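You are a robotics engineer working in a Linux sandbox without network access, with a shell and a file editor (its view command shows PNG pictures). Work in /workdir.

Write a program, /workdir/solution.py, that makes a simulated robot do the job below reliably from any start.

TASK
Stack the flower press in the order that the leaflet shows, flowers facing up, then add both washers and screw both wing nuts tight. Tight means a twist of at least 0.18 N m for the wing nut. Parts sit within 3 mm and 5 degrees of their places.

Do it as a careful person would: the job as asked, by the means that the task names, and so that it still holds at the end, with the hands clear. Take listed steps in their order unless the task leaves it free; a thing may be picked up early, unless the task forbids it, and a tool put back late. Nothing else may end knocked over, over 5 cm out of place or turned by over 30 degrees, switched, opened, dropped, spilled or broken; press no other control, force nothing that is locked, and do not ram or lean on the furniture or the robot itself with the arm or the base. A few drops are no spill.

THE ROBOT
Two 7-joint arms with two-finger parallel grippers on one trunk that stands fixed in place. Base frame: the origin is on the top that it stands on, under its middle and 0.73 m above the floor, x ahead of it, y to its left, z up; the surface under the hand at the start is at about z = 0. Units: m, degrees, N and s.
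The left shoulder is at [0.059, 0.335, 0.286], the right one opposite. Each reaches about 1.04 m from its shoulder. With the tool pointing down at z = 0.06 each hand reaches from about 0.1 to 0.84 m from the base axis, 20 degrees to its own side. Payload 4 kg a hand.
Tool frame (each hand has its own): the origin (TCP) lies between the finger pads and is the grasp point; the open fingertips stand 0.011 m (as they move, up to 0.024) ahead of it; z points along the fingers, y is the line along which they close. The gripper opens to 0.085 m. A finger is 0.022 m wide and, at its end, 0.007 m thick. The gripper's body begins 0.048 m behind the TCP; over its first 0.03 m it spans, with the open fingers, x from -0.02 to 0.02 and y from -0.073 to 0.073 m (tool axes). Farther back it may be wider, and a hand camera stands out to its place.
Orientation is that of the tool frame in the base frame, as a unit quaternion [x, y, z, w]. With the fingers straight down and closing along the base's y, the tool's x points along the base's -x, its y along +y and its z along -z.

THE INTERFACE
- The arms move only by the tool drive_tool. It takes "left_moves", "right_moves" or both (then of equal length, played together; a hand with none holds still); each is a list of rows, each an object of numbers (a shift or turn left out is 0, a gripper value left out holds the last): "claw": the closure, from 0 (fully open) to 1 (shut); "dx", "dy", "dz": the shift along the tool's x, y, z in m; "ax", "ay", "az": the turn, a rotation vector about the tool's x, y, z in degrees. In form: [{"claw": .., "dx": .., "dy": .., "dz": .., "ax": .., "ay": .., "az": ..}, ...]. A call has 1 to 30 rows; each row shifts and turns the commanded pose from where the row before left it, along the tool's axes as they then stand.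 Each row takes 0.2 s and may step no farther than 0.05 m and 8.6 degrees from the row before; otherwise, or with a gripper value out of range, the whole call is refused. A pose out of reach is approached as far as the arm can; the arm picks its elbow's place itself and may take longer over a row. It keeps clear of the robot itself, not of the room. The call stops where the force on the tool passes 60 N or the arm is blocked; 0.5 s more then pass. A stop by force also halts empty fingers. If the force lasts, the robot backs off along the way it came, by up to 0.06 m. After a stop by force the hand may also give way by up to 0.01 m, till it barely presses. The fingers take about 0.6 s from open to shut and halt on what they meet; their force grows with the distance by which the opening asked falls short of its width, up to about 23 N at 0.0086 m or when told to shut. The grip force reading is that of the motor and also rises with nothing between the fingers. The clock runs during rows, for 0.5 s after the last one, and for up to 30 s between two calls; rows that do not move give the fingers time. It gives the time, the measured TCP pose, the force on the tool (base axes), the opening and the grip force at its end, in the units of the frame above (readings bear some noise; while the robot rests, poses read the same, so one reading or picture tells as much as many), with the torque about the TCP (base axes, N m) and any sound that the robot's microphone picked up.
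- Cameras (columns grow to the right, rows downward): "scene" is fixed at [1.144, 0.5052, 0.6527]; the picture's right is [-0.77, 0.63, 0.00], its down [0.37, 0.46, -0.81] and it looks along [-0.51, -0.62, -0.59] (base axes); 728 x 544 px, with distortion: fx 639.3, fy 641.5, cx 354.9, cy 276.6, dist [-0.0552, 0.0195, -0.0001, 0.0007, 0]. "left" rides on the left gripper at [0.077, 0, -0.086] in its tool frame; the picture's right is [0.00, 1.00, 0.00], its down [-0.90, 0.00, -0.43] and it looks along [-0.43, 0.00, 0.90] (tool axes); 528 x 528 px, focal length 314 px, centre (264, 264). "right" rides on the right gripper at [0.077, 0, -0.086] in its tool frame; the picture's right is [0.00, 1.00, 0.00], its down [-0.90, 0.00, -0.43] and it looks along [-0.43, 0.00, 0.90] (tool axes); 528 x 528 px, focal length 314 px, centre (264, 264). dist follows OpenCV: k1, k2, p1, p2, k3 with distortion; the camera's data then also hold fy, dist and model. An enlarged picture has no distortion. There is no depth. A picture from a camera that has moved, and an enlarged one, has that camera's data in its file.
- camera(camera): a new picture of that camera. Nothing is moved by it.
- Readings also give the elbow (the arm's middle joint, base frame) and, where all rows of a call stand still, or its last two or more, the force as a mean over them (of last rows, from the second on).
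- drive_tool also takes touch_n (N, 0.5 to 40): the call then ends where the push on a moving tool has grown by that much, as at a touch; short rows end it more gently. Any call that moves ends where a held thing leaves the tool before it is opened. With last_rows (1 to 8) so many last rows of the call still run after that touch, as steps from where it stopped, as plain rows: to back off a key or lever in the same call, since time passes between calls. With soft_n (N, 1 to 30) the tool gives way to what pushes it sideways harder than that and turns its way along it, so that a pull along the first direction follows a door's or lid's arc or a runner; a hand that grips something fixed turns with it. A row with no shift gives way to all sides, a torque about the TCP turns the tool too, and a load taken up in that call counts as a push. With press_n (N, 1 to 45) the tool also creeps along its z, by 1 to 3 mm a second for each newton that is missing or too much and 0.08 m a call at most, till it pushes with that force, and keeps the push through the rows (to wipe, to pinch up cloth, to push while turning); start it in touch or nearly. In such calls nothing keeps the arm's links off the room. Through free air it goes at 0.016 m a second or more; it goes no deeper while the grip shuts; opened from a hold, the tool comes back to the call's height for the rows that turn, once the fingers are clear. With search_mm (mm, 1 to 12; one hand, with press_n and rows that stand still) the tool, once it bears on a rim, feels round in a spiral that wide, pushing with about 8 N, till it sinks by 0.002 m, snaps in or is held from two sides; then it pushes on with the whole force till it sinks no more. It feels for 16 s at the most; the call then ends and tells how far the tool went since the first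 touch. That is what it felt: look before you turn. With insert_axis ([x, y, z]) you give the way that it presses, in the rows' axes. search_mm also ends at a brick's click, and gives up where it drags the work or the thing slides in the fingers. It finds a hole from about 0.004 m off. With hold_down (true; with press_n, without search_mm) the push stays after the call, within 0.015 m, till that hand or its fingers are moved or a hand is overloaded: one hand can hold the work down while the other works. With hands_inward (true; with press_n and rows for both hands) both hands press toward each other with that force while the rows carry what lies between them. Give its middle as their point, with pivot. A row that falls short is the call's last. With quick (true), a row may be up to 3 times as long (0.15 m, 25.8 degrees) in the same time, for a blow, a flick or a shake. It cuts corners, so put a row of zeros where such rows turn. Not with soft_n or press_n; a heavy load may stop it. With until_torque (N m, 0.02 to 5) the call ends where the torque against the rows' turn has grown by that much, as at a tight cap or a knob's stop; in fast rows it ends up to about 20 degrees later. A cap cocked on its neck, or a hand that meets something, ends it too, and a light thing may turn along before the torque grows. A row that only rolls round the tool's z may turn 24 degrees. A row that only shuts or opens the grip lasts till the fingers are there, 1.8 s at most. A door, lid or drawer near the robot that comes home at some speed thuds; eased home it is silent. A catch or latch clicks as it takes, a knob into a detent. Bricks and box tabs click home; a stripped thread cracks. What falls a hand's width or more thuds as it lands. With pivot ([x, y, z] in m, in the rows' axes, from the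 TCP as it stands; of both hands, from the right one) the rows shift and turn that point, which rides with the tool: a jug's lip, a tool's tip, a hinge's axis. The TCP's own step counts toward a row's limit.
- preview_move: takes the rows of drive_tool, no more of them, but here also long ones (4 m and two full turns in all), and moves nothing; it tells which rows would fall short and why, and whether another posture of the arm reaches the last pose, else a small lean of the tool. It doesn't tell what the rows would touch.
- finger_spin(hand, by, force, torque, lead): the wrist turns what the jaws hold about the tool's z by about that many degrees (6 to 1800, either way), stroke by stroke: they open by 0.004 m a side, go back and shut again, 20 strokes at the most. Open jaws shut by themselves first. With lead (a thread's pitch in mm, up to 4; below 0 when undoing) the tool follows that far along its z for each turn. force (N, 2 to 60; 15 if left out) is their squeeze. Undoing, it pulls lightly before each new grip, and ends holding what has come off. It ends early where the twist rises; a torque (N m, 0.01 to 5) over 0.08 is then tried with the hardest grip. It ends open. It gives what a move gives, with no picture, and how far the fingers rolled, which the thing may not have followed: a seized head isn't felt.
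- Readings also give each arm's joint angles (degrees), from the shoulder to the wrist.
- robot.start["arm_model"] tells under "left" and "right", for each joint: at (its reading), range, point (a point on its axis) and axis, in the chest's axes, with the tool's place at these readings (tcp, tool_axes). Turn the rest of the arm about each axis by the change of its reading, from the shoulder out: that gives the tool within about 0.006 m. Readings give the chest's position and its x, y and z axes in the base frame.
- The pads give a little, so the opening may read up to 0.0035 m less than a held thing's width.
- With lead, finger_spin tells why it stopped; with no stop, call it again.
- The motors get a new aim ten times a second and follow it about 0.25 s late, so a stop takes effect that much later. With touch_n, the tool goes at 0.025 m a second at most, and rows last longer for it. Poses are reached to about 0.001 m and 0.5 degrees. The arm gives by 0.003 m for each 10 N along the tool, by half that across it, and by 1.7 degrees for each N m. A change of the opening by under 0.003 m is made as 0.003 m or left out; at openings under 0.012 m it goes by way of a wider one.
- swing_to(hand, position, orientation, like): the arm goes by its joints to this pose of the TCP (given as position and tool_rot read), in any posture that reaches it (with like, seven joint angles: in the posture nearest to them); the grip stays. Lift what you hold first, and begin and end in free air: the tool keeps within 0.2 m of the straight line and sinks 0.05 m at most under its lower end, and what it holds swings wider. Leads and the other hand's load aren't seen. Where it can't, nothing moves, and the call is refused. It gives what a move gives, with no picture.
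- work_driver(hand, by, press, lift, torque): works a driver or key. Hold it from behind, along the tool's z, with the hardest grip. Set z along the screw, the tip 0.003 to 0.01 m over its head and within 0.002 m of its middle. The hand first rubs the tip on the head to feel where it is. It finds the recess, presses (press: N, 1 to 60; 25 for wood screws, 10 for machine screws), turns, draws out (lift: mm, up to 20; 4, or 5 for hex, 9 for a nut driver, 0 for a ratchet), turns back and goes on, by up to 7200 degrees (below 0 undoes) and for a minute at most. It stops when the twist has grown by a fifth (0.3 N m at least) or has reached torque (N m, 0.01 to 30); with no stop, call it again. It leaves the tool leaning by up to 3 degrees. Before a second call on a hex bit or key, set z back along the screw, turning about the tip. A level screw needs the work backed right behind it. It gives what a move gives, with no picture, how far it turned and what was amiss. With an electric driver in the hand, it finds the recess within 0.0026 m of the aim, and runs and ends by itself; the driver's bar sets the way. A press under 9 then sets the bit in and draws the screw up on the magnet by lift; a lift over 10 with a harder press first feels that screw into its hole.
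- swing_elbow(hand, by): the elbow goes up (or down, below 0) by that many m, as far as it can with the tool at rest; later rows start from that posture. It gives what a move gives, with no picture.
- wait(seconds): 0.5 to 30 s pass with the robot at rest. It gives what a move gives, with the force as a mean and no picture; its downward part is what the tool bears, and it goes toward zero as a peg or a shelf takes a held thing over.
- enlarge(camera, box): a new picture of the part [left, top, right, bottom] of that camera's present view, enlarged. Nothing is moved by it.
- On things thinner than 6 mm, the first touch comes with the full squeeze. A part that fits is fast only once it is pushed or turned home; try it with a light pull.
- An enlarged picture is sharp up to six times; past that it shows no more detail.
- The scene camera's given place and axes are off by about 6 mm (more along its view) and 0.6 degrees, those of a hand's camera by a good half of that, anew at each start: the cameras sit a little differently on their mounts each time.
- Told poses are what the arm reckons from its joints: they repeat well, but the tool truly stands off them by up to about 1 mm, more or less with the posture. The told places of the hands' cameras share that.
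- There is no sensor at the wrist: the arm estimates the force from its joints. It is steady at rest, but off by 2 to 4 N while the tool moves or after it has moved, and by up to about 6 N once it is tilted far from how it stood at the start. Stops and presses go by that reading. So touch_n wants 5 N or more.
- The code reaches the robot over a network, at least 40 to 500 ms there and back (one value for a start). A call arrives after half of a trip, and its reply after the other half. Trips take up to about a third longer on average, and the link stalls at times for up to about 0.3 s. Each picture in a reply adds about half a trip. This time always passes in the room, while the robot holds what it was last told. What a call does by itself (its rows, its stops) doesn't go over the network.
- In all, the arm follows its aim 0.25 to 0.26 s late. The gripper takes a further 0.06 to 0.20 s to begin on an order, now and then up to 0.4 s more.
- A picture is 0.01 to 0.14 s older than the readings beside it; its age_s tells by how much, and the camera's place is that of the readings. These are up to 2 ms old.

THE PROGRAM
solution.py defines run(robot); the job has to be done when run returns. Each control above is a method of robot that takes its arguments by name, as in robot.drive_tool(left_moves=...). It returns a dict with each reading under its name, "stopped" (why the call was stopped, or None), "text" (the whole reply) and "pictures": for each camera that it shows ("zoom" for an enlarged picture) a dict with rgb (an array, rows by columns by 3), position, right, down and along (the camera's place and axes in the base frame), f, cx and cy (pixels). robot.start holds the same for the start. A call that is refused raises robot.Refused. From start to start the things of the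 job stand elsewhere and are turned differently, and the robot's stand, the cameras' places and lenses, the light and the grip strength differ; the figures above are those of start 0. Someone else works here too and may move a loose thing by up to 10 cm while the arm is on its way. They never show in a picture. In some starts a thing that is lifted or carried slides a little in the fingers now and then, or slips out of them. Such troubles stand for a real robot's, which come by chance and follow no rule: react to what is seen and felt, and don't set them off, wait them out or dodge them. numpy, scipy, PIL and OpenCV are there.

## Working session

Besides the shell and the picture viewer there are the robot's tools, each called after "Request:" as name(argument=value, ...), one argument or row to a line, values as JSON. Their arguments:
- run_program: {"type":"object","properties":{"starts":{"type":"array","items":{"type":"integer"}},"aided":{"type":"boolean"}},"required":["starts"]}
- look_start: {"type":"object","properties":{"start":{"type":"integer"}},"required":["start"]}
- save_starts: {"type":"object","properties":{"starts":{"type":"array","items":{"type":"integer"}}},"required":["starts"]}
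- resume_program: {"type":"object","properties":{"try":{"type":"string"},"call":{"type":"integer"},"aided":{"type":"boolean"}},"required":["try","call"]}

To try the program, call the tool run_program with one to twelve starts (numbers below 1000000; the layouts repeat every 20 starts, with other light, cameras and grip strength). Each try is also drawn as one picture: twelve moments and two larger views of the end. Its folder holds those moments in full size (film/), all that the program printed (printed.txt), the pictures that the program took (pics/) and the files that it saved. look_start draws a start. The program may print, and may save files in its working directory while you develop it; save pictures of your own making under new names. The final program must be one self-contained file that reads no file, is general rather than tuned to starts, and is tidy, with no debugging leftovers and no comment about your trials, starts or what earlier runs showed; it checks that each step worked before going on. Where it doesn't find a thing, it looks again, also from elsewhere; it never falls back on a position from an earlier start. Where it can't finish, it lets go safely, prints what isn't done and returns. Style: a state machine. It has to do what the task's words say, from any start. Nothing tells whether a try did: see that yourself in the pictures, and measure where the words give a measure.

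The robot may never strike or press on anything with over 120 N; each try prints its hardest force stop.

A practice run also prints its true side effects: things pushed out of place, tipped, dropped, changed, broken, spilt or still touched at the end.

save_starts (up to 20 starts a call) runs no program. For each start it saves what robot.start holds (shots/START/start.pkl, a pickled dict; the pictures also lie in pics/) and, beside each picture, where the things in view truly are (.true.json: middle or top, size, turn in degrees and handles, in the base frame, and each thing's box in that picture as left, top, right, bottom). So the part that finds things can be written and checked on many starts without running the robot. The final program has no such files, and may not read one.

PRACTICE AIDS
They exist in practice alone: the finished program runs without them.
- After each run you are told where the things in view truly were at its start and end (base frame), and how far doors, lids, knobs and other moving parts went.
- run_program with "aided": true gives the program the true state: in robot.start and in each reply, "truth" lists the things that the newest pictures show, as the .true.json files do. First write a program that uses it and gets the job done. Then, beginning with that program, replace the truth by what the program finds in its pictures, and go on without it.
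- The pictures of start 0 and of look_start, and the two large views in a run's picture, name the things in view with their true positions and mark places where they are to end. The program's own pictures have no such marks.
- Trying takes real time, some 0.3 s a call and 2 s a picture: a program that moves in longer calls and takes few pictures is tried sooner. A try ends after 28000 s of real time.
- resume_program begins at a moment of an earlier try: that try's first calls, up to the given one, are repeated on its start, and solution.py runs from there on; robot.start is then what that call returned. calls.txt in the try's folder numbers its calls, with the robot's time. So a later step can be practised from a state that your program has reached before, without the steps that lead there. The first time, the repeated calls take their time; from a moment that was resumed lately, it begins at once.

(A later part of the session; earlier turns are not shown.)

```bash
cd /workdir; sed -n 1,520p dev/p5_job.py
```

```text
# ---------------------------------------------------------------- grips

FINGER_WIDTH = 0.022
FINGER_THICKNESS = 0.007
LEANS = (0, 10, -10, 20, -18, 28, 36, 44)
PLATE_OPENING = 0.070
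WASHER_OPENING = 0.026
CORNER_LEAN = 46
DRAG_LENGTH = 0.024
NUT_OPENING = 0.042
HUB_OPENING = 0.028
HUB_WIDTHS = (0.011, 0.0148)
NUT_VIEW_Z = CARRY_Z + 0.006
SPIN_RADIUS = 0.0085


@dataclass
class Plan:
    """One way for an arm to do a step: the poses that it has to take, and what comes after it."""
    arm: Arm
    poses: list
    opening: float
    cost: float = 0.0
    part: Part = None
    then: object = None


def pose_for(in_hand, goal):
    """The pose that brings a frame which rides with the tool as near as can be to a goal frame."""
    azimuth, lean = pose_of(goal @ invert(in_hand))[3:]
    return pose_with(in_hand[:3, 3], goal[:3, 3], azimuth, lean)


def lean_to_level(in_hand):
    """The lean at which the z axis of a frame that rides with the tool points up."""
    return float(np.degrees(np.arctan2(in_hand[0, 2], -in_hand[2, 2])))


def over(pose):
    return raised(pose, max(CARRY_Z, pose[2] + 0.06))


def pinch(place, lowest, width, azimuth, lean=0.0):
    """The pose that brings the fingertips, closed to a width, to a place but no lower than a height."""
    z = max(place[2], lowest + 0.009 * abs(np.sin(np.radians(lean))))
    return pose_with((0, 0, fingertip_reach(width)), at_height(place, z), azimuth, lean)


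def lowest_fingertip(pose, width):
    return apply(tool_frame(pose), box_corners((-0.009, 0.009), [0], [fingertip_reach(width)]))[:, 2].min()


def finger_prints(pose, opening, width):
    """Points that the fingertips sweep as they close from an opening to a width."""
    ys = np.linspace(width / 2 + 0.003, opening / 2 + 0.007, 4)
    return apply(tool_frame(pose), box_corners(FINGER_WIDTH * np.linspace(-0.5, 0.5, 5), [*ys, *-ys], [fingertip_reach(width)]))


def plate_grip(plate, floor, azimuth, lean, offset=0.0, overhang=0.0045):
    """The pose in which the fingertips take a plate by its long edges and reach a little below it."""
    thickness, sag = THICKNESS[plate.kind], max(abs(plate.frame[2, 1]) * PLATE_SIZE[1] / 2 - 0.001, 0.0)
    spare = np.clip(plate.centre[2] - sag - thickness - floor - 0.0045, -0.0005, 0.0025)
    place = apply(plate.frame, (offset, 0, -min(thickness + overhang, 0.0095))) - sag * UP
    return pinch(place, floor + spare, PLATE_SIZE[1], azimuth, lean)


def lies_bare(washer, floor):
    return tilt_of(washer.frame) < 12 and washer.centre[2] < floor + WASHER_THICKNESS + 0.002


def washer_grips(washer, floor):
    """Poses in which the fingers take a washer by its rim, each with the lean that then holds it level.

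    On a rail the fingertips reach down past it. If it leans they stand beside what it leans on.
    If it lies bare on the floor only their sharp corners get a hold on it.
    """
    width, tilt = 2 * WASHER_RADIUS, tilt_of(washer.frame)
    if lies_bare(washer, floor):
        corner = np.array([-FINGER_WIDTH / 2, 0.0, fingertip_reach(width)])
        return [(pose_with(corner, at_height(washer.centre + 0.0005 * heading(azimuth), floor), azimuth, lean), lean)
                for azimuth in range(0, 360, 10) for lean in (CORNER_LEAN, CORNER_LEAN - 9)]
    if tilt >= 12:
        downhill = bearing(washer.frame[:3, 2])
        place = at_height(washer.centre + 0.008 * heading(downhill), floor + 0.001)
        return [(pinch(place, 0.0, width, downhill + turn), lean) for turn, lean in ((0, tilt), (180, -tilt))]
    return [(pinch(washer.centre - 0.005 * UP, floor - 0.0005, width, azimuth, lean), lean)
            for azimuth in range(0, 360, 10) for lean in (0, 10, -10, 20, 30)]


def press_viewpoints(centre, azimuth, lean, asides=(0.07, -0.07), depths=(0.10, 0.085)):
    """Poses from which the camera sees both bolts past the fingers and what they hold."""
    poses = np.array([pose_with((0.045 + 0.0005 * min(lean, 0), aside, depth), at_height(centre, BOLT_TOP_Z), azimuth, lean)
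                      for aside in asides for depth in depths])
    poses[:, 2] = np.maximum(poses[:, 2], CARRY_Z)
    return poses


def spin_poses(nut, azimuth, half_turns):
    """Poses in which the shut fingertips, without turning, go round a nut's axis and push a wing ahead of them."""
    corners = np.array([(1, 1, 0), (1, -1, 0), (-1, -1, 0), (-1, 1, 0)]) * (FINGER_WIDTH / 2, FINGER_THICKNESS, 0)
    path = [corner + SPIN_RADIUS * heading(90 - 90 * k - turn) for k, corner in enumerate(corners) for turn in (0, 45, 90)]
    places = [path[0] * (0, 1, 0)] + [path[k % 12] - k * THREAD_PITCH / 12 * UP for k in range(3 + 6 * half_turns)]
    return [pinch(place, 0.0, 0.0, azimuth) for place in apply(level_frame(nut[:3, 3] + WING_TIP * UP, azimuth), places)]


def bolt_poses(top, point_in_tool, azimuth, lean):
    """The pose from which a held point and a bolt's top are both seen, and the one that joins them."""
    viewpoint = pose_with(point_in_tool, top + 0.02 * UP - 0.028 * heading(azimuth), azimuth, lean)
    return [raised(viewpoint, max(viewpoint[2], CARRY_Z)), pose_with(point_in_tool, top, azimuth, lean)]


# ---------------------------------------------------------------- the job

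STROKE_STEP = 22.5
HOLDING_SPOTS = np.array([(-0.028, 0.0, 0.0), (-0.034, 0.014, 0.0), (-0.034, -0.014, 0.0)])
HOLDING_LEANS = (-60, -55, -50, -45, -40, -30, 40, 50, 60, 70)
HOLDING_FORCE = 25.0
TIGHT_OPENING = 0.0146
TIGHT_TWIST = 0.85
EASED_BY = 2.5
MOST_STEPS = 18
MOST_SETBACKS = 10
MOST_STATES = 120


class Job:
    """The state machine. Each state is a method that does one thing, checks it, and gives the next state."""

    def __init__(self, robot):
        self.robot, self.room = robot, Room()
        self.arms = [Arm(robot, side, self.room) for side in ("left", "right")]
        self.arm, self.to_calibrate = self.arms[1], list(self.arms)
        self.overview = None
        self.steps, self.done = [], 0
        self.loose, self.false_leads, self.vacated = [], [], []
        self.nutted, self.tight_at = set(), {}
        self.search_places = [0.0, 0.22, -0.22]
        self.mishap, self.press_in_doubt = None, False
        self.setbacks = self.misses = self.states_run = 0
        self.random, self.whim = np.random.default_rng(0), np.zeros(4)

    def run(self, state):
        while state is not None:
            note_state(self, state)
            try:
                state = state()
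            except (Setback, self.robot.Refused) as setback:
                print(f"Setback: {setback}.")
                self.setbacks += 1
                self.whim = self.random.normal(0.0, 0.1 * min(self.setbacks, 3), 4)
                state = self.recover
            self.states_run += 1
            if state is not None and (self.setbacks > MOST_SETBACKS or self.states_run > MOST_STATES):
                state = self.finish

    # -- progress: a step is a kind of part and, for washers and nuts, the bolt (1 or -1) that it goes on

    @property
    def wanted(self):
        return self.steps[self.done][0]

    @property
    def end(self):
        return self.steps[self.done][1]

    @property
    def stacked(self):
        return ["base"] + [kind for kind, _ in self.steps[:self.done] if kind in KIT]

    @property
    def bolt(self):
        return bolt_top(self.room.press, self.end)

    @property
    def seat(self):
        """Height of a washer's top on the lid, where a nut comes to rest."""
        return self.room.stack_top + WASHER_THICKNESS

    def step_done(self):
        self.room.stack_top += THICKNESS.get(self.wanted, 0.0)
        self.done += 1
        self.setbacks = self.misses = self.states_run = 0
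        self.mishap, self.false_leads, self.whim = None, [], np.zeros(4)
        note('STEP DONE', self.done, dump(self))
        return self.next_step

    # -- choosing and moving

    def best(self, plans, least_ease=-0.3):
        """The plan that an arm takes best, and its merit. After a setback a whim favours other ways than before."""
        best, best_merit = None, -np.inf
        for plan in sorted(plans, key=lambda plan: plan.cost):
            azimuth, lean = plan.poses[0][3:]
            cost = plan.cost + self.whim @ (plan.arm.outward, *heading(azimuth)[:2], lean / 30)
            cost += 0.06 * (plan.arm is not self.arm) + abs(wrap(azimuth - plan.arm.pose[3])) / 4000
            if 0.7 - cost > best_merit:
                ease = plan.arm.ease(plan.poses, plan.opening).min()
                merit = min(ease, 0.7) - cost - 3.0 * (ease < 0)
                if ease > least_ease and merit > best_merit:
                    best, best_merit = plan, merit
        return best, best_merit

    def choose(self, plans):
        plan, merit = self.best(plans)
        if plan is None:
            raise Setback("no arm can get there")
        note('plan', plan.arm.side, plan.poses[0], merit)
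        return plan

    def go(self, plan):
        """Take a plan's first pose, with the other arm out of the way unless it holds the press."""
        self.arm = plan.arm
        for other in self.arms:
            if self.room.holder is None and (other is not self.arm or other.is_twisted()):
                other.park()
        self.arm.travel(plan.poses[0], None if self.arm.load else plan.opening)
        return plan

    def look_over(self, spot):
        """A picture of the ground around a spot."""
        across, middle = bearing(self.room.board[:3, 1]), self.room.board[:3, 3]
        plans = [Plan(arm, [pose_with((0, 0, 0.25), at_height(spot + pull * (middle - spot), BOARD_Z), across + turn, lean)],
                      FULL_OPENING, abs(wrap(turn, 180)) / 200 + lean / 100 + 2 * pull)
                 for arm, turn, lean, pull in itertools.product(self.arms, range(0, 360, 30), (0, 12, 25), (0, 0.25, 0.5))]
        return self.go(self.choose(plans)).arm.look()

    # -- keeping track of the parts

    def in_stock(self):
        return [part for part in self.loose if part.kind == self.wanted]

    def cover_of(self, plate):
        return next((other for other in self.loose
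                     if other is not plate and other.kind == plate.under and plate.overlap(other, 0.004)[0] > 0), None)

    def stack_overlap(self, plate):
        return plate.overlap(Part("base", self.room.press), 0.01)[0]

    def plates_in(self, view, spot, size):
        levels = (0.018, 0.027) + ((0.011, 0.04, 0.055, 0.07, 0.085) if self.setbacks else ())
        return [plate for plate in measure_plates(view, spot, size, levels, self.room.board)
                if plate.kind != "base" and not (plate.kind == self.stacked[-1] and self.stack_overlap(plate) > 0.7)]

    def small_parts_in(self, view, spot, size):
        """Loose washers or nuts, whichever are wanted, on the board and on the lid."""
        finder, z = (find_nuts, BOARD_Z) if self.wanted == "nut" else (find_washers, RAIL_Z)
        stack, *posts = self.room.press_bodies()
        found = finder(view.without(stack, *posts), level_frame(at_height(spot, z), 0.0), (size, size))
        if not self.setbacks:
            return [part for part in found if board_margin(self.room.board, part.centre) > 0]
        on_lid = finder(view, self.room.on_press(self.room.stack_top), PLATE_SIZE)
        return found + [part for part in on_lid if min(gap(part.centre, bolt_top(self.room.press, end)) for end in (1, -1)) > 0.011]

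    def take_stock(self, view, spot, size):
        """Note the loose parts of the sort now wanted that a picture shows around a spot."""
        found = (self.plates_in if self.wanted in KIT else self.small_parts_in)(view, spot, size)
        found = [part for part in found if all(gap(part.centre, lead) > 0.02 for lead in self.false_leads)]
        for part in found:
            part.view = view
        self.loose = found + [old for old in self.loose
                              if not any(new.kind == old.kind and gap(new.centre, old.centre) < 0.02 for new in found)]
        note('stock', stock_text(found))
        return found

    def approach(self, plan, tolerance):
        """Go over a part and look at it again; gives it as it lies now, or None if it is no longer there."""
        old = self.go(plan).part
        self.loose.remove(old)
        for part in self.take_stock(self.arm.look(), old.centre, 0.26):
            if part.kind == old.kind and gap(part.centre, old.centre) < tolerance:
                return part
        self.mishap, self.misses = old.centre, self.misses + 1
        if self.misses % 3 == 0:
            raise Setback(f"the {old.kind} is not where it was seen")
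        return None

    def dismiss(self, part):
        """What did not stand a close look is passed over until a search finds nothing else."""
        self.loose.remove(part)
        self.false_leads.append(part.centre)
        return self.next_step

    def ground_around(self, part):
        """How much room there is at points beside a part, as a function."""
        if part.view is None:
            return self.room.to_press
        ground = Ground(part.view.without(part.corners(0.002), *self.room.press_bodies()), self.room.board)
        return lambda points: np.minimum(ground.clearance(points), self.room.to_press(points) - 0.003)

    def pick_up(self, part, least, most):
        self.arm.grasp(part, least, most)
        self.loose.remove(part)
        self.arm.lift()

    def update_load(self, zoom, frame, support):
        """Note how a small part sits in the hand. A picture tells little of its height, so what was known counts too."""
        load = self.arm.load
        note('in hand', slip_text(zoom.tool @ load.frame, frame), support)
        if support < 0.6:
            raise Setback(f"the {load.part.kind} cannot be made out in the hand")
        known, seen = (zoom.tool @ load.frame)[2, 3], frame[2, 3]
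        frame = zoom.settle(frame, (known + seen) / 2, 0.0 if self.setbacks % 2 else 0.001)
        load.frame = invert(zoom.tool) @ frame
        return frame

    def sight_press(self, view):
        """Update the press's place from the plate that is on top of it; False if the picture does not show that."""
        known = self.room.board if self.room.press is None else self.room.press
        tops = [plate for plate in measure_plates(view, known[:3, 3], 0.45, [self.room.stack_top], self.room.board)
                if plate.kind == self.stacked[-1]
                and abs(plate.centre[2] - self.room.stack_top) < (0.013 if self.arm.mount is None else 0.004)]
        if tops:
            top, yaw = min(tops, key=lambda plate: gap(plate.centre, known[:3, 3])), bearing(known[:3, 0])
            self.room.press = level_frame(at_height(top.centre, BOARD_Z), yaw + wrap(top.yaw - yaw, 180))
            note('press', top.centre, top.yaw)
        return bool(tops)

    def sight_bolts(self, view):
        """Update the press's place from both bolts; gives the sightings (view, end, pixel)."""
        sightings, tops = [], []
        radius, scales, slack = (0.022, (0.93, 0.98, 1.03, 1.08), 0.015) if self.arm.mount is None else (0.01, (1.0,), 0.0025)
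        for end in (1, -1):
            guess = bolt_top(self.room.press, end)
            zoom = self.arm.look_closely(guess, radius + 0.006)
            tops.append(find_bolt(zoom, guess, radius, scales) if view.sees(guess)[0] else None)
            if tops[-1] is None:
                raise Setback("the bolts are not in sight")
            sightings.append((zoom, end, zoom.project(tops[-1])))
        if abs(gap(*tops) - 2 * HOLE_X) > slack:
            raise Setback("what was seen are not the two bolts")
        note('bolts', (press_between(tops) - self.room.press)[:2, 3] * 1000, gap(*tops) * 1000, bearing(tops[0] - tops[1]))
        self.room.press = press_between(tops)
        return sightings

    def sight_bolt(self, zoom):
        """Update the place of the bolt now worked on; False if the picture does not show its top."""
        top = find_bolt(zoom, self.bolt, 0.009)
        if top is not None:
            note('bolt', (top - self.bolt)[:2] * 1000)
            self.room.press = translated(self.room.press, top - self.bolt)
        return top is not None

    # -- states: getting ready

    def next_step(self):
        if not self.steps:
            return self.find_workplace
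        if self.done == len(self.steps):
            return self.finish
        if self.to_calibrate or self.press_in_doubt:
            return self.locate_press
        if self.wanted == "nut" and self.end in self.nutted:
            return self.revisit_press
        if not self.in_stock():
            return self.search
        return {"washer": self.take_washer, "nut": self.take_nut}.get(self.wanted, self.take_plate)

    def find_workplace(self):
        """Find the board and the leaflet from the fixed camera or, failing that, from a raised hand."""
        for arm in self.arms:
            arm.park(swing=True)
        self.room.board = None
        if self.setbacks % 3 == 2:
            self.arm.travel(np.array([0.5, 0.1 * self.arm.outward, 0.4, 0.0, 15.0]))
            self.overview = self.arm.look()
        else:
            self.overview = View(self.robot.camera(camera="scene")["pictures"]["scene"])
        self.room.board = find_board(self.overview)
        self.room.leaflet = find_leaflet(self.overview, self.room.board)
        if self.setbacks % 3 == 1:
            corners = apply(leaflet_sheet(self.room.leaflet), rectangle_outline(LEAFLET_SIZE)[0])
            zoom = self.robot.enlarge(camera="scene", box=box_around(self.overview, corners, 0.02))["pictures"]["zoom"]
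            self.plan_steps(read_order(View(zoom), self.room.leaflet))
            return self.next_step
        return self.read_leaflet

    def read_leaflet(self):
        """Read the leaflet from close by, and correct by its place what was found from afar."""
        leaflet = self.room.leaflet
        target, facing = apply(leaflet_sheet(leaflet), leaflet_cell(2)), bearing(-leaflet[:3, 1])
        plans = [Plan(arm, [pose_with(apply(arm.camera_in_tool, distance * UP), target, facing + turn, lean)], FULL_OPENING,
                      abs(turn) / 100 + abs(lean + 5) / 100)
                 for arm, distance, turn, lean in itertools.product(self.arms, (0.31, 0.35), (0, 15, -15), (0, -10, -20, -30))]
        view = self.go(self.choose(plans)).arm.look()
        leaflet, support = fit_leaflet(view, leaflet, (0.03, 0.03, 0.004, 0.005, 0.005, 0.03), (0.04, 0.025, 0.012, 0.004))
        note('leaflet', (leaflet - self.room.leaflet)[:3, 3] * 1000, leaflet[:3, 3], bearing(leaflet[:3, 0]), support)
        if support < 0.7:
            raise Setback("the leaflet is not in sight")
        order = read_order(view, leaflet)
        seen, _ = fit_leaflet(self.overview, self.room.leaflet, (0.03, 0.03, 0.03, 0.012, 0.012, 0.012), (0.005, 0.003))
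        self.overview.mount = invert(self.overview.told) @ leaflet @ invert(seen) @ self.overview.frame
        self.room.board, self.room.leaflet = find_board(self.overview), leaflet
        note('board', self.room.board[:3, 3], bearing(self.room.board[:3, 0]), order)
        self.plan_steps(order)
        return self.next_step

    def plan_steps(self, order):
        self.steps = [(kind, 0) for kind in order] + [("washer", 1), ("washer", -1), ("nut", 1), ("nut", -1)]

    def locate_press(self):
        spot = (self.room.board if self.room.press is None else self.room.press)[:3, 3]
        view = self.look_over(spot)
        found = self.sight_press(view)
        if self.room.press is not None:
            self.take_stock(view, spot, 0.5)
            if self.wanted in KIT and any(self.stack_overlap(plate) > 0 for plate in self.in_stock()) and not self.to_calibrate:
                return self.take_plate
        if not found:
            raise Setback("the press is not in sight")
        self.press_in_doubt = False
        return self.calibrate if self.to_calibrate else self.revisit_press if self.setbacks else self.next_step

    def calibrate(self):
        """Find where a hand's camera sits by looking at the bolts from several sides."""
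        arm = self.arm if self.arm in self.to_calibrate else self.to_calibrate[0]
        centre, along = self.room.press[:3, 3], bearing(self.room.press[:3, 0])
        plans = []
        for turn, depth in zip((0, 90, 180, 270), 2 * (0.11, 0.07)):
            plans.append(self.best([Plan(arm, press_viewpoints(centre, along + turn + slack, lean, [0.0], [depth]), FULL_OPENING,
                                         abs(lean) / 100 + abs(slack) / 400)
                                    for slack in (0, 25, -25) for lean in LEANS], 0.0)[0])
        plans = sorted(filter(None, plans), key=lambda plan: arm.posture(plan.poses[0])[0][6])
        if len(plans) >= 2 and self.setbacks < MOST_SETBACKS - 3:
            sightings = []
            for plan in plans[::1 if arm.read("joint angles")[6] < 0 else -1]:
                sightings += self.sight_bolts(self.go(plan).arm.look())
            mount, press, miss = fit_mount(sightings, self.room.press)
            note('calibrated', arm.side, mount[:3, 3] * 1000, np.degrees(cv2.Rodrigues(mount[:3, :3])[0].ravel()), miss * 1000, len(sightings), press[:2, 3], bearing(press[:3, 0]), arm.gains)
            if miss > 0.001:
                raise Setback("the sightings of the bolts do not agree")
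            arm.mount, self.room.press = mount, press
        self.to_calibrate.remove(arm)
        return self.calibrate if self.to_calibrate else self.next_step

    def search(self):
        """Look over the board, part by part, until the wanted part is found."""
        aside = (0.0, 0.0, -0.13, 0.1)[self.setbacks % 4]
        mishap, self.mishap = self.mishap, None
        for look in range(0 if mishap is not None and board_margin(self.room.board, mishap) > -0.1 else 1, 4):
            if look:
                self.search_places.append(self.search_places.pop(0))
            spot = apply(self.room.board, (self.search_places[0] * (1 + 3 * abs(aside)), aside, 0)) if look else mishap
            self.take_stock(self.look_over(spot), spot, 0.5)
            if self.in_stock():
                return self.next_step
        self.false_leads.clear()
        lid = next((part for part in self.loose if part.kind == "lid"), None)
        if lid is None or self.setbacks % 3:
            raise Setback(f"no {self.wanted} is in sight")
        self.loose.append(Part(self.wanted, translated(lid.frame, -THICKNESS["lid"] * UP), under="lid"))
        return self.take_plate

    # -- states: the plates

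    def stack_goals(self, kind):
        """Where a plate goes on the press, as (frame, cost); the prints are all to point one way."""
        top = self.room.stack_top + THICKNESS[kind]
        either_way = kind == "spacer" or not set(self.stacked) & set(FLOWERS)
        return [(self.room.on_press(top), 0.0), (self.room.on_press(top, 180.0), 0.0 if either_way else 2.0)]

    def rail_goals(self, kind):
        """Free places on the rails, as (frame, cost); best are those from which the press is easily reached."""
        goals = []
        for place in self.vacated:
            plate = Part(kind, translated(place, THICKNESS[kind] * UP))
            if not any(other.kind in KIT and plate.overlap(other, 0.02)[0] > 0 for other in self.loose):
                for turn in (0.0, 180.0):
                    turned = Part(kind, plate.frame @ level_frame(0 * UP, turn))
                    goals.append((turned.frame, min(0.7 - self.best(self.stacking_plans(turned))[1], 6.0)))
        return goals

    def carrying_plans(self, plate, goals, then):
        floor = self.room.floor_under(plate.centre)
        for arm, side, lean in itertools.product(self.arms, (0, 180), LEANS):
            grip = plate_grip(plate, floor, plate.yaw + side, lean)
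            for goal, cost in goals:
                laid = pose_for(invert(tool_frame(grip)) @ plate.frame, goal)
                yield Plan(arm, [over(grip), grip, moved(laid, 0.005 * UP), raised(laid, CARRY_Z)], PLATE_OPENING,
                           cost + abs(lean) / 60 + 0.1 * (lean < 0), plate, then)

    def stacking_plans(self, plate):
        """A plate that lies on or against the press goes before others of its kind."""
        for plan in self.carrying_plans(plate, self.stack_goals(plate.kind), self.thread_plate):
            if plan.arm.mount is not None:
                viewpoints = press_viewpoints(self.room.press[:3, 3], *plan.poses[2][3:])
                plan.poses.append(viewpoints[plan.arm.ease(viewpoints, PLATE_OPENING).argmax()])
                plan.cost += 0.5 * max(1.7 - plate.score, 0.0) + abs(plate.frame[2, 1]) - 5.0 * (self.stack_overlap(plate) > 0)
                yield plan

    def take_plate(self):
        """Take the next plate, or first one that lies on it; one that is far from the press is laid nearer."""
        plans = [plan for plate in self.in_stock() if not self.cover_of(plate) for plan in self.stacking_plans(plate)]
        if self.best(plans)[1] < -1.0:
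            for plate in self.in_stock():
                plate = self.cover_of(plate) or plate
                plans += self.carrying_plans(plate, [(goal, cost + 1.0) for goal, cost in self.rail_goals(plate.kind)], self.put_down)
        plan = self.choose(plans)
        plate = self.approach(plan, 0.015)
        if plate is None or self.cover_of(plate) or abs(wrap(plate.yaw - plan.part.yaw, 180)) > 15:
            return self.next_step
        arm, floor, room_at = self.arm, self.room.floor_under(plate.centre), self.ground_around(plate)
        azimuth, lean = plan.poses[1][3] + wrap(plate.yaw - plan.poses[1][3], 180), plan.poses[1][4]
        grips = [plate_grip(plate, floor, azimuth, lean, offset) for offset in (0.0, 0.012, -0.012, 0.024, -0.024)]
        clear = [grip for grip in grips if room_at(finger_prints(grip, PLATE_OPENING, PLATE_SIZE[1])).min() > 0.001]
        grip = clear[0] if clear else plate_grip(plate, floor, azimuth, lean, overhang=0.0)
        note('grip', grip, len(clear), gap(grip, grips[0]))
        arm.move(moved(grip, 0.022 * UP))
        if not arm.move(grip, touch_n=6):
            arm.move(moved(arm.pose, 0.0035 * UP))
        if abs(plate.centre[2] - THICKNESS[plate.kind] - RAIL_Z) < 0.002 and tilt_of(plate.frame) < 2.5:
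            self.vacated.append(level_frame(at_height(plate.centre, RAIL_Z), plate.yaw))
        self.pick_up(plate, PLATE_SIZE[1] - 0.004, PLATE_SIZE[1] + 0.003)
        return plan.then

    def miss_at_hole(self):
        """How far the bolt under the camera stands off its hole in the held plate, if it can be seen through it."""
        arm, eye = self.arm, (self.arm.frame @ self.arm.camera_in_tool)[:3, 3]
        hole = min(apply(arm.frame @ arm.load.frame, HOLES - THICKNESS[self.wanted] * UP), key=lambda hole: gap(hole, eye))
        top, score = seek(arm.look_closely(hole, 0.008), ring_outline(BOLT_FLAT_RADIUS), at_height(hole, BOLT_TOP_Z), 0.002, 0.0001)
        note('miss', (top - hole) * 1000, score, gap(hole, eye))
```

```bash
cd /workdir; sed -n 520,1040p dev/p5_job.py
```

```text
        note('miss', (top - hole) * 1000, score, gap(hole, eye))
        return at_height(top - hole, 0.0) * (score > 0.55 and gap(hole, eye) < 0.05)

    def thread_plate(self):
        """Measure the bolts and the plate in the hand from one place, then lower the plate over the bolts.

        A plate that is held so askew that it would jam on them is laid down flat first.
        """
        arm, load, room = self.arm, self.arm.load, self.room
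        thickness, spread = THICKNESS[self.wanted], (0.006, 0.002, 0.004, 0.03, 0.1, 0.03)
        plans = []
        for goal, cost in self.stack_goals(self.wanted):
            laid = pose_for(load.frame, goal)
            plans += [Plan(arm, [viewpoint, moved(laid, 0.005 * UP), raised(laid, CARRY_Z)], PLATE_OPENING, cost)
                      for viewpoint in press_viewpoints(room.press[:3, 3], *laid[3:])]
        view = self.go(self.choose(plans)).arm.look()
        self.sight_bolts(view)
        frame = find_held_plate(view, view.tool @ load.frame, spread)
        holes = [hole for hole in apply(frame, HOLES) if view.sees(hole)[0]]
        frame, support = fit_plate(view, frame, spread, [arm.look_closely(hole, 0.012) for hole in holes])
        note('in hand', slip_text(view.tool @ load.frame, frame), support)
        if support < 0.7:
            raise Setback(f"the {self.wanted} cannot be made out in the hand")
        load.frame = invert(view.tool) @ frame
        if thickness * abs(frame[2, 1]) > 0.0011:
            return self.put_down
        turn = 0.0 if frame[:3, 0] @ room.press[:3, 0] > 0 else 180.0
        above = pose_for(load.frame, room.on_press(BOLT_TOP_Z + thickness + 0.002, turn))
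        aim, free = arm.close_in(above), False
        for attempt in range(2):
            miss = self.miss_at_hole()
            if attempt or np.linalg.norm(miss) > 0.0004:
                above, aim = moved(above, miss), moved(aim, miss)
                arm.play(arm.rows_to(moved(aim, 0.003 * UP), aim))
            free = arm.move(moved(aim, -0.007 * UP), touch_n=12) and arm.pose[2] < aim[2] - 0.0048
            rep(arm, 'entry')
            if free:
                break
        view = arm.look()
        frame, support = fit_plate(view, view.tool @ load.frame, spread)
        note('entered', slip_text(view.tool @ load.frame, frame), support)
        load.frame = invert(view.tool) @ frame
        if not free or apply(frame, HOLES - thickness * UP)[:, 2].max() > BOLT_TOP_Z - 0.0018:
            raise Setback(f"the {self.wanted} did not go over the bolts")
        tips = lowest_fingertip(above, PLATE_SIZE[1])
        arm.move(moved(above, (room.stack_top + 0.001 - min(tips, BOLT_TOP_Z + 0.001)) * UP), touch_n=6)
        rep(arm, 'down')
        arm.release(PLATE_OPENING, CARRY_Z + 0.012)
        return self.check_stack

    def check_stack(self):
        """Tell from the top of the stack whether the next plate is on it."""
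        view, room = self.arm.look(), self.room
        for kind, z in ((self.wanted, room.stack_top + THICKNESS[self.wanted]), (self.stacked[-1], room.stack_top)):
            frame, support = fit_plate(view, room.on_press(z), (0.003, 0.003, 0.005, 0.03, 0.05, 0.03))
            seen, turn = name_plate(view, frame, board_colour_in(view, room.board))
            note('top', kind, seen, turn, slip_text(room.on_press(z), frame), support)
            misfit = max(tilt_of(frame) / 2.5, np.linalg.norm((frame - room.on_press(z))[:3, 3]) / 0.004)
            if seen != kind or support < 0.6 or misfit > (min(1.0 + 0.2 * self.setbacks, 2.0) if kind == self.wanted else 2.0):
                continue
            if kind != self.wanted:
                return self.search
            if kind in FLOWERS and not set(self.stacked) & set(FLOWERS):
                room.press = room.on_press(BOARD_Z, turn)
            return self.step_done()
        self.setbacks += 1
        return self.locate_press

    # -- states: the washers

    def washer_plans(self, washer):
        """Ways to lift a washer, or to draw one that lies bare to where there is room for that."""
        floor, room_at, width = self.room.floor_under(washer.centre), self.ground_around(washer), 2 * WASHER_RADIUS
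        grips, bare = washer_grips(washer, floor), lies_bare(washer, floor)
        for arm, lean in itertools.product(self.arms, {lean for _, lean in grips}):
            at_bolt = self.best([Plan(arm, bolt_poses(self.bolt, 0.019 * UP, azimuth, lean), WASHER_OPENING)
                                 for azimuth in range(0, 360, 30)], 0.05)[0]
            for grip in [grip for grip, level in grips if level == lean and arm.mount is not None]:
                room = room_at(finger_prints(pinch(washer.centre, 0.0, width, grip[3]) if bare else grip, WASHER_OPENING, width))
                room = np.where(floor > BOARD_Z, 1.0, room)
                cost = abs(lean - bare * CORNER_LEAN) / 60 + 2.0 * (room < 0.001).any() + np.maximum(1 - room / 0.008, 0).mean() * 4
                yield Plan(arm, [over(grip), grip], WASHER_OPENING, cost + 5.0 * (at_bolt is None) - washer.score, washer, self.lift_washer)
        for arm, way, turn in itertools.product(self.arms, range(0, 360, 15), (90, -90)) if bare and floor == BOARD_Z else ():
            track = washer.centre + np.outer(np.linspace(0.004, 0.004 + DRAG_LENGTH, 4), heading(way))
            grip = pinch(track[0], 0.0, 0.0, way + turn)
            room = np.minimum(room_at(track), board_margin(self.room.board, track))
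            cost = 1.5 + 60 * np.maximum(np.linspace(0.013, 0.03, 4) - room, 0).sum()
            yield Plan(arm, [over(grip), grip], 0.0, cost - washer.score, washer, self.drag_washer)

    def take_washer(self):
        """Measure a washer from close by and again from over its grip, then bring the fingers down."""
        washer = self.approach(self.choose([plan for part in self.in_stock() for plan in self.washer_plans(part)]), 0.015)
        if washer is None:
            return self.next_step
        zooms, floor = [], self.room.floor_under(washer.centre)
        for _ in range(2):
            zooms.insert(0, self.arm.look_closely(washer.centre, 0.02))
            washer.frame, support = measure_washer(zooms, washer.centre, floor)
            note('washer', washer.centre * 1000, tilt_of(washer.frame), bearing(washer.frame[:3, 2]), support)
            if support < 0.6:
                return self.dismiss(washer)
            plan = self.go(self.choose(self.washer_plans(washer)))
        arm, grip, bare = self.arm, plan.poses[1], lies_bare(washer, floor)
        aim = arm.close_in(moved(grip, 0.008 * UP), (0.012, 0.0))
        if not arm.move(moved(aim, -(0.014 if bare else 0.008) * UP), touch_n=6):
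            if arm.pose[2] > grip[2] + 0.005:
                raise Setback("the fingers met something beside the washer")
            arm.move(moved(arm.pose, (-0.003 if bare else 0.001) * UP))
        slope = np.arcsin(washer.frame[:3, 2] @ heading(grip[3]))
        washer.frame = level_frame(washer.centre, grip[3]) @ nudge([0, 0, 0, 0, slope, 0])
        self.loose.sort(key=lambda part: part is not washer)
        return plan.then

    def drag_washer(self):
        """Draw the washer along under the shut fingertips, to the side on which they bear on it."""
        arm, washer, across = self.arm, self.loose[0], self.arm.frame[:3, 1]
        shift = at_height(across, 0.0) * np.copysign(DRAG_LENGTH, (arm.pose[:3] - washer.centre) @ across)
        arm.move(moved(pose_of(arm.aim), shift), stride=0.006)
        rep(arm, 'dragged')
        arm.release(0.0, CARRY_Z)
        washer.frame = translated(washer.frame, shift)
        return self.take_washer

    def lift_washer(self):
        self.pick_up(self.loose[0], 2 * WASHER_RADIUS - 0.004, 2 * WASHER_RADIUS + 0.0015)
        return self.thread_washer

    def fit_held_washer(self, zoom):
        load = self.arm.load
        place, _ = seek(zoom, WASHER_OUTLINE, apply(zoom.tool, load.frame[:3, 3]), 0.006, 0.00015)
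        fits = [fit_washer(zoom, frame, (0.003, 0.001, 0.003, 0.05, 0.15))
                for frame in (zoom.tool @ load.frame, rigid((zoom.tool @ load.frame)[:3, :3], place))]
        return self.update_load(zoom, *max(fits, key=lambda fit: fit[1]))

    def thread_washer(self):
        arm, load = self.arm, self.arm.load
        plans = [Plan(arm, bolt_poses(self.bolt, load.frame[:3, 3], azimuth, lean_to_level(load.frame) + slack),
                      WASHER_OPENING, abs(slack) / 20)
                 for azimuth in arm.pose[3] + np.arange(0, 360, 15) for slack in (0, 10, -10)]
        viewpoint = self.go(self.choose(plans)).poses[0]
        zoom = arm.look_closely([self.bolt, apply(arm.frame, load.frame[:3, 3])], 0.014)
        if not self.sight_bolt(zoom):
            raise Setback("the bolt is not in sight")
        self.fit_held_washer(zoom)
        lean = viewpoint[4] + np.clip(lean_to_level(load.frame) - viewpoint[4], -15, 15)
        aim = arm.close_in(pose_with(load.frame[:3, 3], self.bolt + (WASHER_THICKNESS + 0.002) * UP, viewpoint[3], lean),
                           (0.008, 0.004, 0.0))
        depth = np.clip(lowest_fingertip(arm.pose, 2 * WASHER_RADIUS) - self.room.stack_top - 0.0005, 0.006, 0.009)
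        arm.move(moved(aim, -depth * UP), touch_n=6)
        rep(arm, 'entered')
        if arm.pose[2] > aim[2] - 0.005:
            arm.feel_for_hole()
            rep(arm, 'felt')
        zoom = arm.look_closely(apply(arm.frame, load.frame[:3, 3]), 0.016)
        self.sight_bolt(zoom)
        frame = self.fit_held_washer(zoom)
        if gap(frame[:3, 3], self.bolt) > 0.0025 or frame[2, 3] > BOLT_TOP_Z - 0.0005:
            raise Setback("the washer did not go over the bolt")
        arm.release(WASHER_OPENING, CARRY_Z)
        arm.move(viewpoint)
        return self.check_washer

    def check_washer(self):
        zoom = self.arm.look_closely(self.bolt - 0.005 * UP, 0.02)
        if not self.sight_bolt(zoom):
            self.setbacks += 1
            return self.locate_press
        place, score = seek(zoom, ring_outline(WASHER_RADIUS), at_height(self.bolt, self.seat), 0.004, 0.00015)
        note('washer on the lid', (place - self.bolt)[:2] * 1000, score)
        if score > 0.5 and gap(place, self.bolt) < 0.002:
            return self.step_done()
        self.setbacks += 1
        return self.search

    # -- states: the wing nuts

    def stroke_plans(self, arm, azimuths, sweeps=(180.0,)):
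        """Ways to turn the nut on the bolt: the poses are one above it, then those of a stroke."""
        place = at_height(self.bolt, self.seat + 0.0025)
        for azimuth, sweep in itertools.product(azimuths, sweeps) if arm.mount is not None and arm is not self.room.holder else ():
            poses = [pinch(place, 0.0, 2 * HUB_RADIUS, azimuth - turn) for turn in np.arange(0.0, sweep + 1, STROKE_STEP)]
            wrist = np.abs(arm.posture(np.array(poses))[0][:, 6] - 15).max()
            yield Plan(arm, [raised(poses[0], NUT_VIEW_Z), *poses], NUT_OPENING, (180 - sweep) / 60 + max(wrist - 95, 0) / 150)

    def go_over_nut(self):
        self.go(self.choose([plan for arm in self.arms for plan in self.stroke_plans(arm, range(0, 360, 20), (180.0, 90.0))]))

    def nut_plans(self, nut):
        """Ways to lift a nut that stands, to stand up one that lies, or to move one to where there is room for that."""
        floor, room_at, corners = self.room.floor_under(nut.centre), self.ground_around(nut), nut.corners()
        axis, standing = heading(bearing(nut.frame[:3, 2])), tilt_of(nut.frame) < 15
        landing = nut.centre - np.outer((0.008, 0.018, 0.028), axis)
        room_to_stand = floor == BOARD_Z and min(room_at(landing).min(), board_margin(self.room.board, landing).min() - 0.008) > 0.008

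        def plan(arm, grip, opening, width, cost, then):
            tight = room_at(finger_prints(grip, opening, width)) < 0.002
            return Plan(arm, [over(grip), grip], opening, cost + 2.5 * tight.any() + 4 * tight.mean() - nut.score, nut, then)

        for arm in self.arms:
            can_screw = self.best(self.stroke_plans(arm, range(0, 360, 20)), 0.0)[0] is not None
            for turn in (0, 180):
                if standing and can_screw:
                    grip = pinch(at_height(nut.centre, floor + 0.003), 0.0, 2 * HUB_RADIUS, nut.yaw + turn)
                    yield plan(arm, grip, HUB_OPENING, 2 * HUB_RADIUS, 0.0, self.lift_nut)
                elif not standing and room_to_stand:
                    place = at_height(apply(nut.frame, WING_TIP * UP) - 0.008 * axis, floor + 0.0012)
                    grip = pinch(place, 0.0, 2 * WING_RADIUS, bearing(axis) + turn)
                    yield plan(arm, grip, NUT_OPENING, 2 * HUB_RADIUS, 0.0 if can_screw else 0.3, self.stand_nut)
            for turn, lean in itertools.product(range(0, 360, 15), (0, 15, -15)):
                extent = (corners - nut.centre) @ heading(nut.yaw + turn + 90)
                place = at_height(nut.centre + heading(nut.yaw + turn + 90) * (extent.min() + extent.max()) / 2, 0.0)
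                grip = pinch(place, floor + 0.001, np.ptp(extent), nut.yaw + turn, lean)
                cost = 1.2 + 0.5 * abs(np.sin(np.radians(2 * turn))) + abs(lean) / 50
                yield plan(arm, grip, np.ptp(extent) + 0.009, np.ptp(extent), cost, self.shift_nut)

    def take_nut(self):
        """Measure a loose nut from close by and bring the open fingers down beside it."""
        nut = self.approach(self.choose([plan for part in self.in_stock() for plan in self.nut_plans(part)]), 0.035)
        if nut is None:
            return self.next_step
        arm, floor = self.arm, self.room.floor_under(nut.centre)
        frame, support = measure_nut(arm.look_closely(nut.centre, 0.03), at_height(nut.centre, floor))
        note('nut', nut_middle(frame), bearing(frame[:3, 0]), tilt_of(frame), frame[2, 0], support)
        if support < 0.6:
            return self.dismiss(nut)
        nut.frame = frame
        plan = self.choose(self.nut_plans(nut))
        if plan.arm is not arm:
            return self.take_nut
        grip = self.go(plan).poses[1]
        aim = arm.close_in(moved(grip, 0.02 * UP), (0.006, 0.0))
        if not arm.move(moved(aim, -0.02 * UP), touch_n=5):
            if arm.pose[2] > grip[2] + 0.004:
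                raise Setback("the fingers met something beside the nut")
            arm.move(moved(arm.pose, 0.001 * UP))
        self.loose.sort(key=lambda part: part is not nut)
        return plan.then

    def stand_nut(self):
        """Fingers that close slowly on the wings of a lying nut wedge it up onto its hub."""
        arm, grip = self.arm, pose_of(self.arm.aim)
        arm.play(arm.rows_open(0.034, 0.030, 0.026, 0.022, 0.018))
        arm.move(moved(grip, 0.005 * UP))
        arm.play(arm.rows_open(0.0))
        rep(arm, 'wedged')
        arm.play(arm.rows_open(0.017))
        arm.release(NUT_OPENING, CARRY_Z)
        return self.take_nut

    def shift_nut(self):
        self.pick_up(self.loose[0], 0.002, 2 * WING_RADIUS + 0.003)
        return self.put_down

    def lift_nut(self):
        self.pick_up(self.loose[0], *HUB_WIDTHS)
        return self.start_nut

    def start_nut(self):
        """Set the nut on the bolt and turn it half a turn about its own axis under a light push."""
        arm, load = self.arm, self.arm.load
        plans = list(self.stroke_plans(arm, range(0, 360, 10)))
        for plan in plans:
            plan.poses[0] = bolt_poses(self.bolt, load.frame[:3, 3], plan.poses[0][3], 0.0)[0] + (0, 0, 0.006, 0, 0)
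        azimuth = self.go(self.choose(plans)).poses[0][3]
        if not self.sight_bolt(arm.look_closely(self.bolt, 0.014)):
            raise Setback("the bolt is not in sight")
        zoom = arm.look_closely(nut_middle(arm.frame @ load.frame), 0.02)
        self.update_load(zoom, *find_held_nut(zoom, load.frame))
        if abs(lean_to_level(load.frame)) > 5 or abs(load.frame[0, 3]) > 0.006:
            return self.put_down
        foot = load.frame[:3, 3]
        aim = arm.close_in(pose_with(foot, self.bolt + 0.002 * UP, azimuth), (0.008, 0.004, 0.0))
        arm.move(moved(aim, -0.01 * UP), touch_n=5)
        place = at_height(apply(tool_frame(aim), foot), apply(arm.frame, foot)[2])
        note('nut on the bolt', (place - self.bolt) * 1000)
        if place[2] > BOLT_TOP_Z - 0.001:
            raise Setback("the nut did not go onto the bolt")
        arm.play(arm.rows_to(*[pose_with(foot, place - 0.004 * UP, azimuth - turn) for turn in range(0, 181, 30)]))
        rep(arm, 'started')
        arm.load = None
        self.leave_nut(raised(aim, NUT_VIEW_Z))
        return self.screw_nut

    def leave_nut(self, start):
        """Take the push off the nut, open, and turn back to where the stroke began."""
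        arm = self.arm
        turned = (start[3] - pose_of(arm.aim)[3] + 45) % 360 - 45
        rows = arm.rows_relax() + arm.rows_open(NUT_OPENING)
        arm.play(rows + arm.rows_to(raised(pose_of(arm.aim), start[2])) + arm.rows_roll(-turned))

    def grip_hub(self, pose):
        self.arm.play(self.arm.rows_to(pose) + self.arm.rows_open(0.0))
        if not HUB_WIDTHS[0] < self.arm.opening < HUB_WIDTHS[1]:
            raise Setback("the fingers missed the nut's hub")

    def sight_nut_on_bolt(self):
        """The frame of the nut on the bolt now worked on, or None."""
        nut = find_nut_on_bolt(self.arm.look_closely(self.bolt, 0.03), self.bolt, self.seat)
        if nut is not None:
            note('nut on bolt', (nut[:3, 3] - at_height(self.bolt, self.seat)) * 1000, bearing(nut[:3, 0]), tilt_of(nut))
            self.room.press = translated(self.room.press, at_height(nut[:3, 3] - self.bolt, 0.0))
            self.room.post_radius, self.room.post_top = WING_RADIUS, self.seat + NUT_HEIGHT
            self.nutted.add(self.end)
        return nut

    def wings_to_press(self, nut):
        return bearing(nut[:3, 0]) - bearing(self.room.press[:3, 0])

    def plan_stroke(self, nut):
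        """Go over the nut with the fingers either side of its wings; gives the poses of the stroke from there."""
        wings = bearing(nut[:3, 0])
        return self.go(self.choose(self.stroke_plans(self.arm, (wings, wings + 180), (180.0, 135.0, 90.0, 45.0)))).poses[1:]

    def screw_nut(self):
        """Look at the nut: one that is as it was when tight is done, one that stands high is run down by a few strokes.

        Until it has surely caught the thread, it is pushed down as it turns.
        """
        arm, nut = self.arm, self.sight_nut_on_bolt()
        if nut is None:
            if self.room.holder is not None:
                raise Setback("the nut is not in sight")
            self.nutted.discard(self.end)
            self.setbacks += 1
            return self.search if self.sight_bolt(arm.look_closely(self.bolt, 0.014)) else self.locate_press
        note('eased', self.wings_to_press(nut), self.tight_at)
        if self.room.holder is None:
            eased = wrap(self.wings_to_press(nut) - self.tight_at[self.end], 180) if self.end in self.tight_at else np.inf
            return self.step_done() if -10 < eased < EASED_BY else self.hold_press
        height = nut[2, 3] - self.seat
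        free_strokes = int((height - 0.0007) / (THREAD_PITCH / 2))
        if free_strokes < 1:
            return self.tighten_nut
        poses = self.plan_stroke(nut)
        sweep = poses[0][3] - poses[-1][3]
        for _ in range(min(free_strokes, 4) if sweep > 179 else 1):
            self.grip_hub(poses[0])
            arm.play(arm.rows_advance(0.008 if height > 0.0035 else 0.0015) + arm.rows_roll(sweep))
            note('stroke', stroke_text(arm), 'holder', np.array(arm.reading[f"{self.room.holder.side}_position"]) * 1000, arm.reading[f"{self.room.holder.side}_ft_force"])
            self.check_hold()
            self.leave_nut(poses[0])
        arm.move(raised(poses[0], NUT_VIEW_Z))
        return self.screw_nut

    def holding_plans(self):
        """Ways for a slanted hand to press on the far half of the lid that leave the other room for strokes."""
        room = self.room
        places, far_bolt = apply(room.on_press(room.stack_top), HOLDING_SPOTS * self.end), bolt_top(room.press, -self.end)
        for holder, turner in itertools.permutations(self.arms):
            turns = np.array([plan.poses[1] for plan in self.stroke_plans(turner, range(0, 360, 15), [0.0])])
            if not len(turns):
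                continue
            ease, bodies = turner.ease(turns, NUT_OPENING), turner.body(turns, NUT_OPENING)
            poses = np.array([pinch(place, room.stack_top, 0.0, azimuth, lean)
                              for place, azimuth, lean in itertools.product(places, range(0, 360, 15), HOLDING_LEANS)])
            for pose in poses[holder.ease(poses, 0.0) > -0.3]:
                finger = apply(tool_frame(pose), np.outer(np.linspace(-0.02, 0.024, 12), UP)) - far_bolt
                to_far_nut = np.maximum(np.hypot(*finger.T[:2]) - WING_RADIUS, finger[:, 2] + BOLT_TOP_Z - room.post_top).min()
                free = np.minimum(ease, elbow_room(bodies, holder.body(pose[None], 0.0)))
                widest = np.min([np.roll(free, k) for k in range(16)], axis=0).max()
                if to_far_nut > 0.015:
                    yield Plan(holder, [raised(pose, CARRY_Z + 0.015), pose], 0.0, 1.0 - min(widest, 1.0) + 3.0 * (widest < 0))

    def hold_press(self):
        """The press would turn along with a nut, so one hand holds it down while the other works."""
        pose = self.go(self.choose(self.holding_plans())).poses[1]
        holder = self.arm
        holder.move(moved(pose, 0.008 * UP))
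        tare = np.array(holder.read("ft_force"))
        if not holder.move(moved(pose, -0.008 * UP), touch_n=6):
            holder.bear_down(HOLDING_FORCE, tare)
        rep(holder, 'holding')
        if abs(holder.pose[2] - pose[2]) > 0.005 or holder.read("ft_force")[2] - tare[2] < HOLDING_FORCE - 8:
            self.press_in_doubt = True
            raise Setback("the fingers did not come down on the lid")
        self.room.holder = holder
        self.go_over_nut()
        return self.screw_nut

    def check_hold(self):
        holder = self.room.holder
        if self.arm.reading[f"{holder.side}_ft_force"][2] < holder.read("ft_force")[2] - HOLDING_FORCE / 2:
            raise Setback("the press is no longer held")

    def let_go_of_press(self):
        if self.room.holder is not None:
            self.arm.park()
            self.arm, self.room.holder = self.room.holder, None
            self.arm.release(0.0, CARRY_Z + 0.015)

    def tighten_nut(self):
        """Give the nut one stroke in steps, which get small once its hub slips between the fingers.

        A tight nut stands still and its wings prise the fingers apart. That takes 0.4 N m or more,
        well over the 0.18 N m asked for, and it also limits the twist.
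        """
        arm, nut = self.arm, self.sight_nut_on_bolt()
        if nut is None:
            raise Setback("the nut is not in sight")
        poses, tight = self.plan_stroke(nut), False
        self.grip_hub(poses[0])
        width, tare = arm.opening, arm.read("torque")[2]
        sweep, step = poses[0][3] - poses[-1][3], STROKE_STEP
        while sweep > 1 and not tight:
            arm.play(arm.rows_roll(min(step, sweep)))
            sweep -= step
            note(stroke_text(arm), 'holder', np.array(arm.reading[f"{self.room.holder.side}_position"]) * 1000, arm.reading[f"{self.room.holder.side}_ft_force"])
            self.check_hold()
            if abs(arm.opening - width) > 0.0002:
                step = STROKE_STEP / 4
            tight = arm.opening > TIGHT_OPENING or arm.read("torque")[2] - tare > TIGHT_TWIST
        if tight:
            arm.play(arm.rows_roll(-STROKE_STEP / 4))
        self.leave_nut(raised(poses[0], NUT_VIEW_Z))
        return self.check_nut if tight else self.tighten_nut

    def check_nut(self):
        """Note how the tight nut stands. Work on one nut can ease the other, so both come up again."""
        nut = self.sight_nut_on_bolt()
        if nut is None or nut[2, 3] > self.seat + 0.0015:
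            raise Setback("the nut is not down on its washer")
        self.let_go_of_press()
        if not self.sight_press(self.look_over(self.room.press[:3, 3])):
            self.press_in_doubt = True
            raise Setback("the press is not in sight")
        self.tight_at[self.end] = self.wings_to_press(nut)
        if self.done < MOST_STEPS:
            self.steps[self.done + 1:] = [("nut", -self.end), ("nut", self.end)]
        return self.step_done()

    # -- states: setting things right

    def ground_goals(self, nut):
        """Places with room all round for a nut, as (frame, cost)."""
        spots = at_height(nut.centre, BOARD_Z) + box_corners(*2 * [np.arange(-0.16, 0.17, 0.01)], [0.0])
        room = np.minimum(self.ground_around(nut)(spots), board_margin(self.room.board, spots) - 0.01)
        room = np.minimum(room, self.room.to_press(spots) - 0.02)
        seen = np.all([nut.view.sees(spots + 0.025 * heading(angle)) for angle in (0, 90, 180, 270)], axis=0)
        costs = 60 * np.maximum(0.042 - room, 0) + 2 * np.linalg.norm(spots - self.room.press[:3, 3], axis=1) + 1.0 * ~seen
        lifted = translated(nut.frame, -at_height(nut.centre, self.room.floor_under(nut.centre)))
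        return [(level_frame(spots[k], turn) @ lifted, costs[k]) for k in np.argsort(costs)[:60:3] for turn in range(0, 360, 45)]

    def put_down(self):
        """Lay down what the hand holds: a plate on free rails, a nut on bare board, a washer where it was."""
        arm, load = self.arm, self.arm.load
        kind, opening = load.part.kind, min(arm.opening + 0.014, FULL_OPENING)
        goals = self.ground_goals(load.part) if kind == "nut" else self.rail_goals(kind) if kind in KIT else []
        plans = []
        for goal, cost in [*goals, (load.part.frame, 8.0)]:
            pose = pose_for(load.frame, goal)
            plans.append(Plan(arm, [raised(pose, max(pose[2] + 0.02, CARRY_Z)), pose], opening, cost, Part(kind, goal)))
        plan = self.go(self.choose(plans))
        arm.move(moved(plan.poses[1], 0.012 * UP))
        arm.move(moved(plan.poses[1], -0.003 * UP), touch_n=5)
        rep(arm, 'put down')
        arm.release(opening, CARRY_Z)
        self.loose.append(plan.part)
        return self.next_step

    def revisit_press(self):
        """Go to where the present step's place on the press can be checked."""
        along = bearing(self.room.press[:3, 0])
        if self.wanted == "nut":
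            self.go_over_nut()
            return self.screw_nut
        if self.wanted == "washer":
            self.go(self.choose([Plan(arm, bolt_poses(self.bolt, 0.02 * UP, azimuth, lean)[:1], FULL_OPENING, abs(lean) / 60)
                                 for arm, azimuth, lean in itertools.product(self.arms, range(0, 360, 30), LEANS) if arm.mount is not None]))
            return self.check_washer
        middle = at_height(self.room.press[:3, 3], BOLT_TOP_Z)
        self.go(self.choose([Plan(arm, [pose_with((0.02, 0.0, 0.085), middle, along + turn, lean)], FULL_OPENING, abs(lean) / 60)
                             for arm, turn, lean in itertools.product(self.arms, range(0, 360, 45), LEANS) if arm.mount is not None]))
        return self.check_stack

    def recover(self):
        """After a setback: try again with what the hand holds or lay it down; with an empty hand, look afresh."""
        arm = self.arm
        if arm.load is not None:
            arm.rise()
            kind = arm.load.part.kind
            if kind != self.wanted or arm.mount is None or self.setbacks % 3 == 0 or kind == "nut" and arm.opening > HUB_WIDTHS[1]:
                self.press_in_doubt = True
                return self.put_down
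            return {"washer": self.thread_washer, "nut": self.start_nut}.get(kind, self.thread_plate)
        self.mishap = arm.pose[:3]
        arm.release(min(arm.opening + 0.014, FULL_OPENING), CARRY_Z)
        self.press_in_doubt |= self.room.holder is not None
        self.let_go_of_press()
        if self.to_calibrate or self.press_in_doubt or self.done == len(self.steps):
            return self.next_step
        return self.revisit_press

    def finish(self):
        """Leave the hands empty and clear, and say what is not done."""
        tidying = [self.put_down] if self.arm.load else []
        tidying += [lambda: self.arm.release(min(self.arm.opening + 0.014, FULL_OPENING), CARRY_Z), self.let_go_of_press]
        tidying += [arm.park for arm in self.arms]
        for tidy in tidying:
            try:
                tidy()
            except (Setback, self.robot.Refused) as setback:
                print(f"Setback: {setback}.")
        if not self.steps:
            print("Not done: the leaflet could not be read, so nothing is assembled.")
        elif self.done < len(self.steps):
            print("Not done:", ", ".join(f"tighten nut {1 + (end < 0)}" if kind == "nut" else f"add {kind}"
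                                         for kind, end in dict.fromkeys(self.steps[self.done:])))
        else:
            print("The press is stacked and both wing nuts are tight.")


def run(robot):
    job = Job(robot)
    job.run(job.next_step)
```

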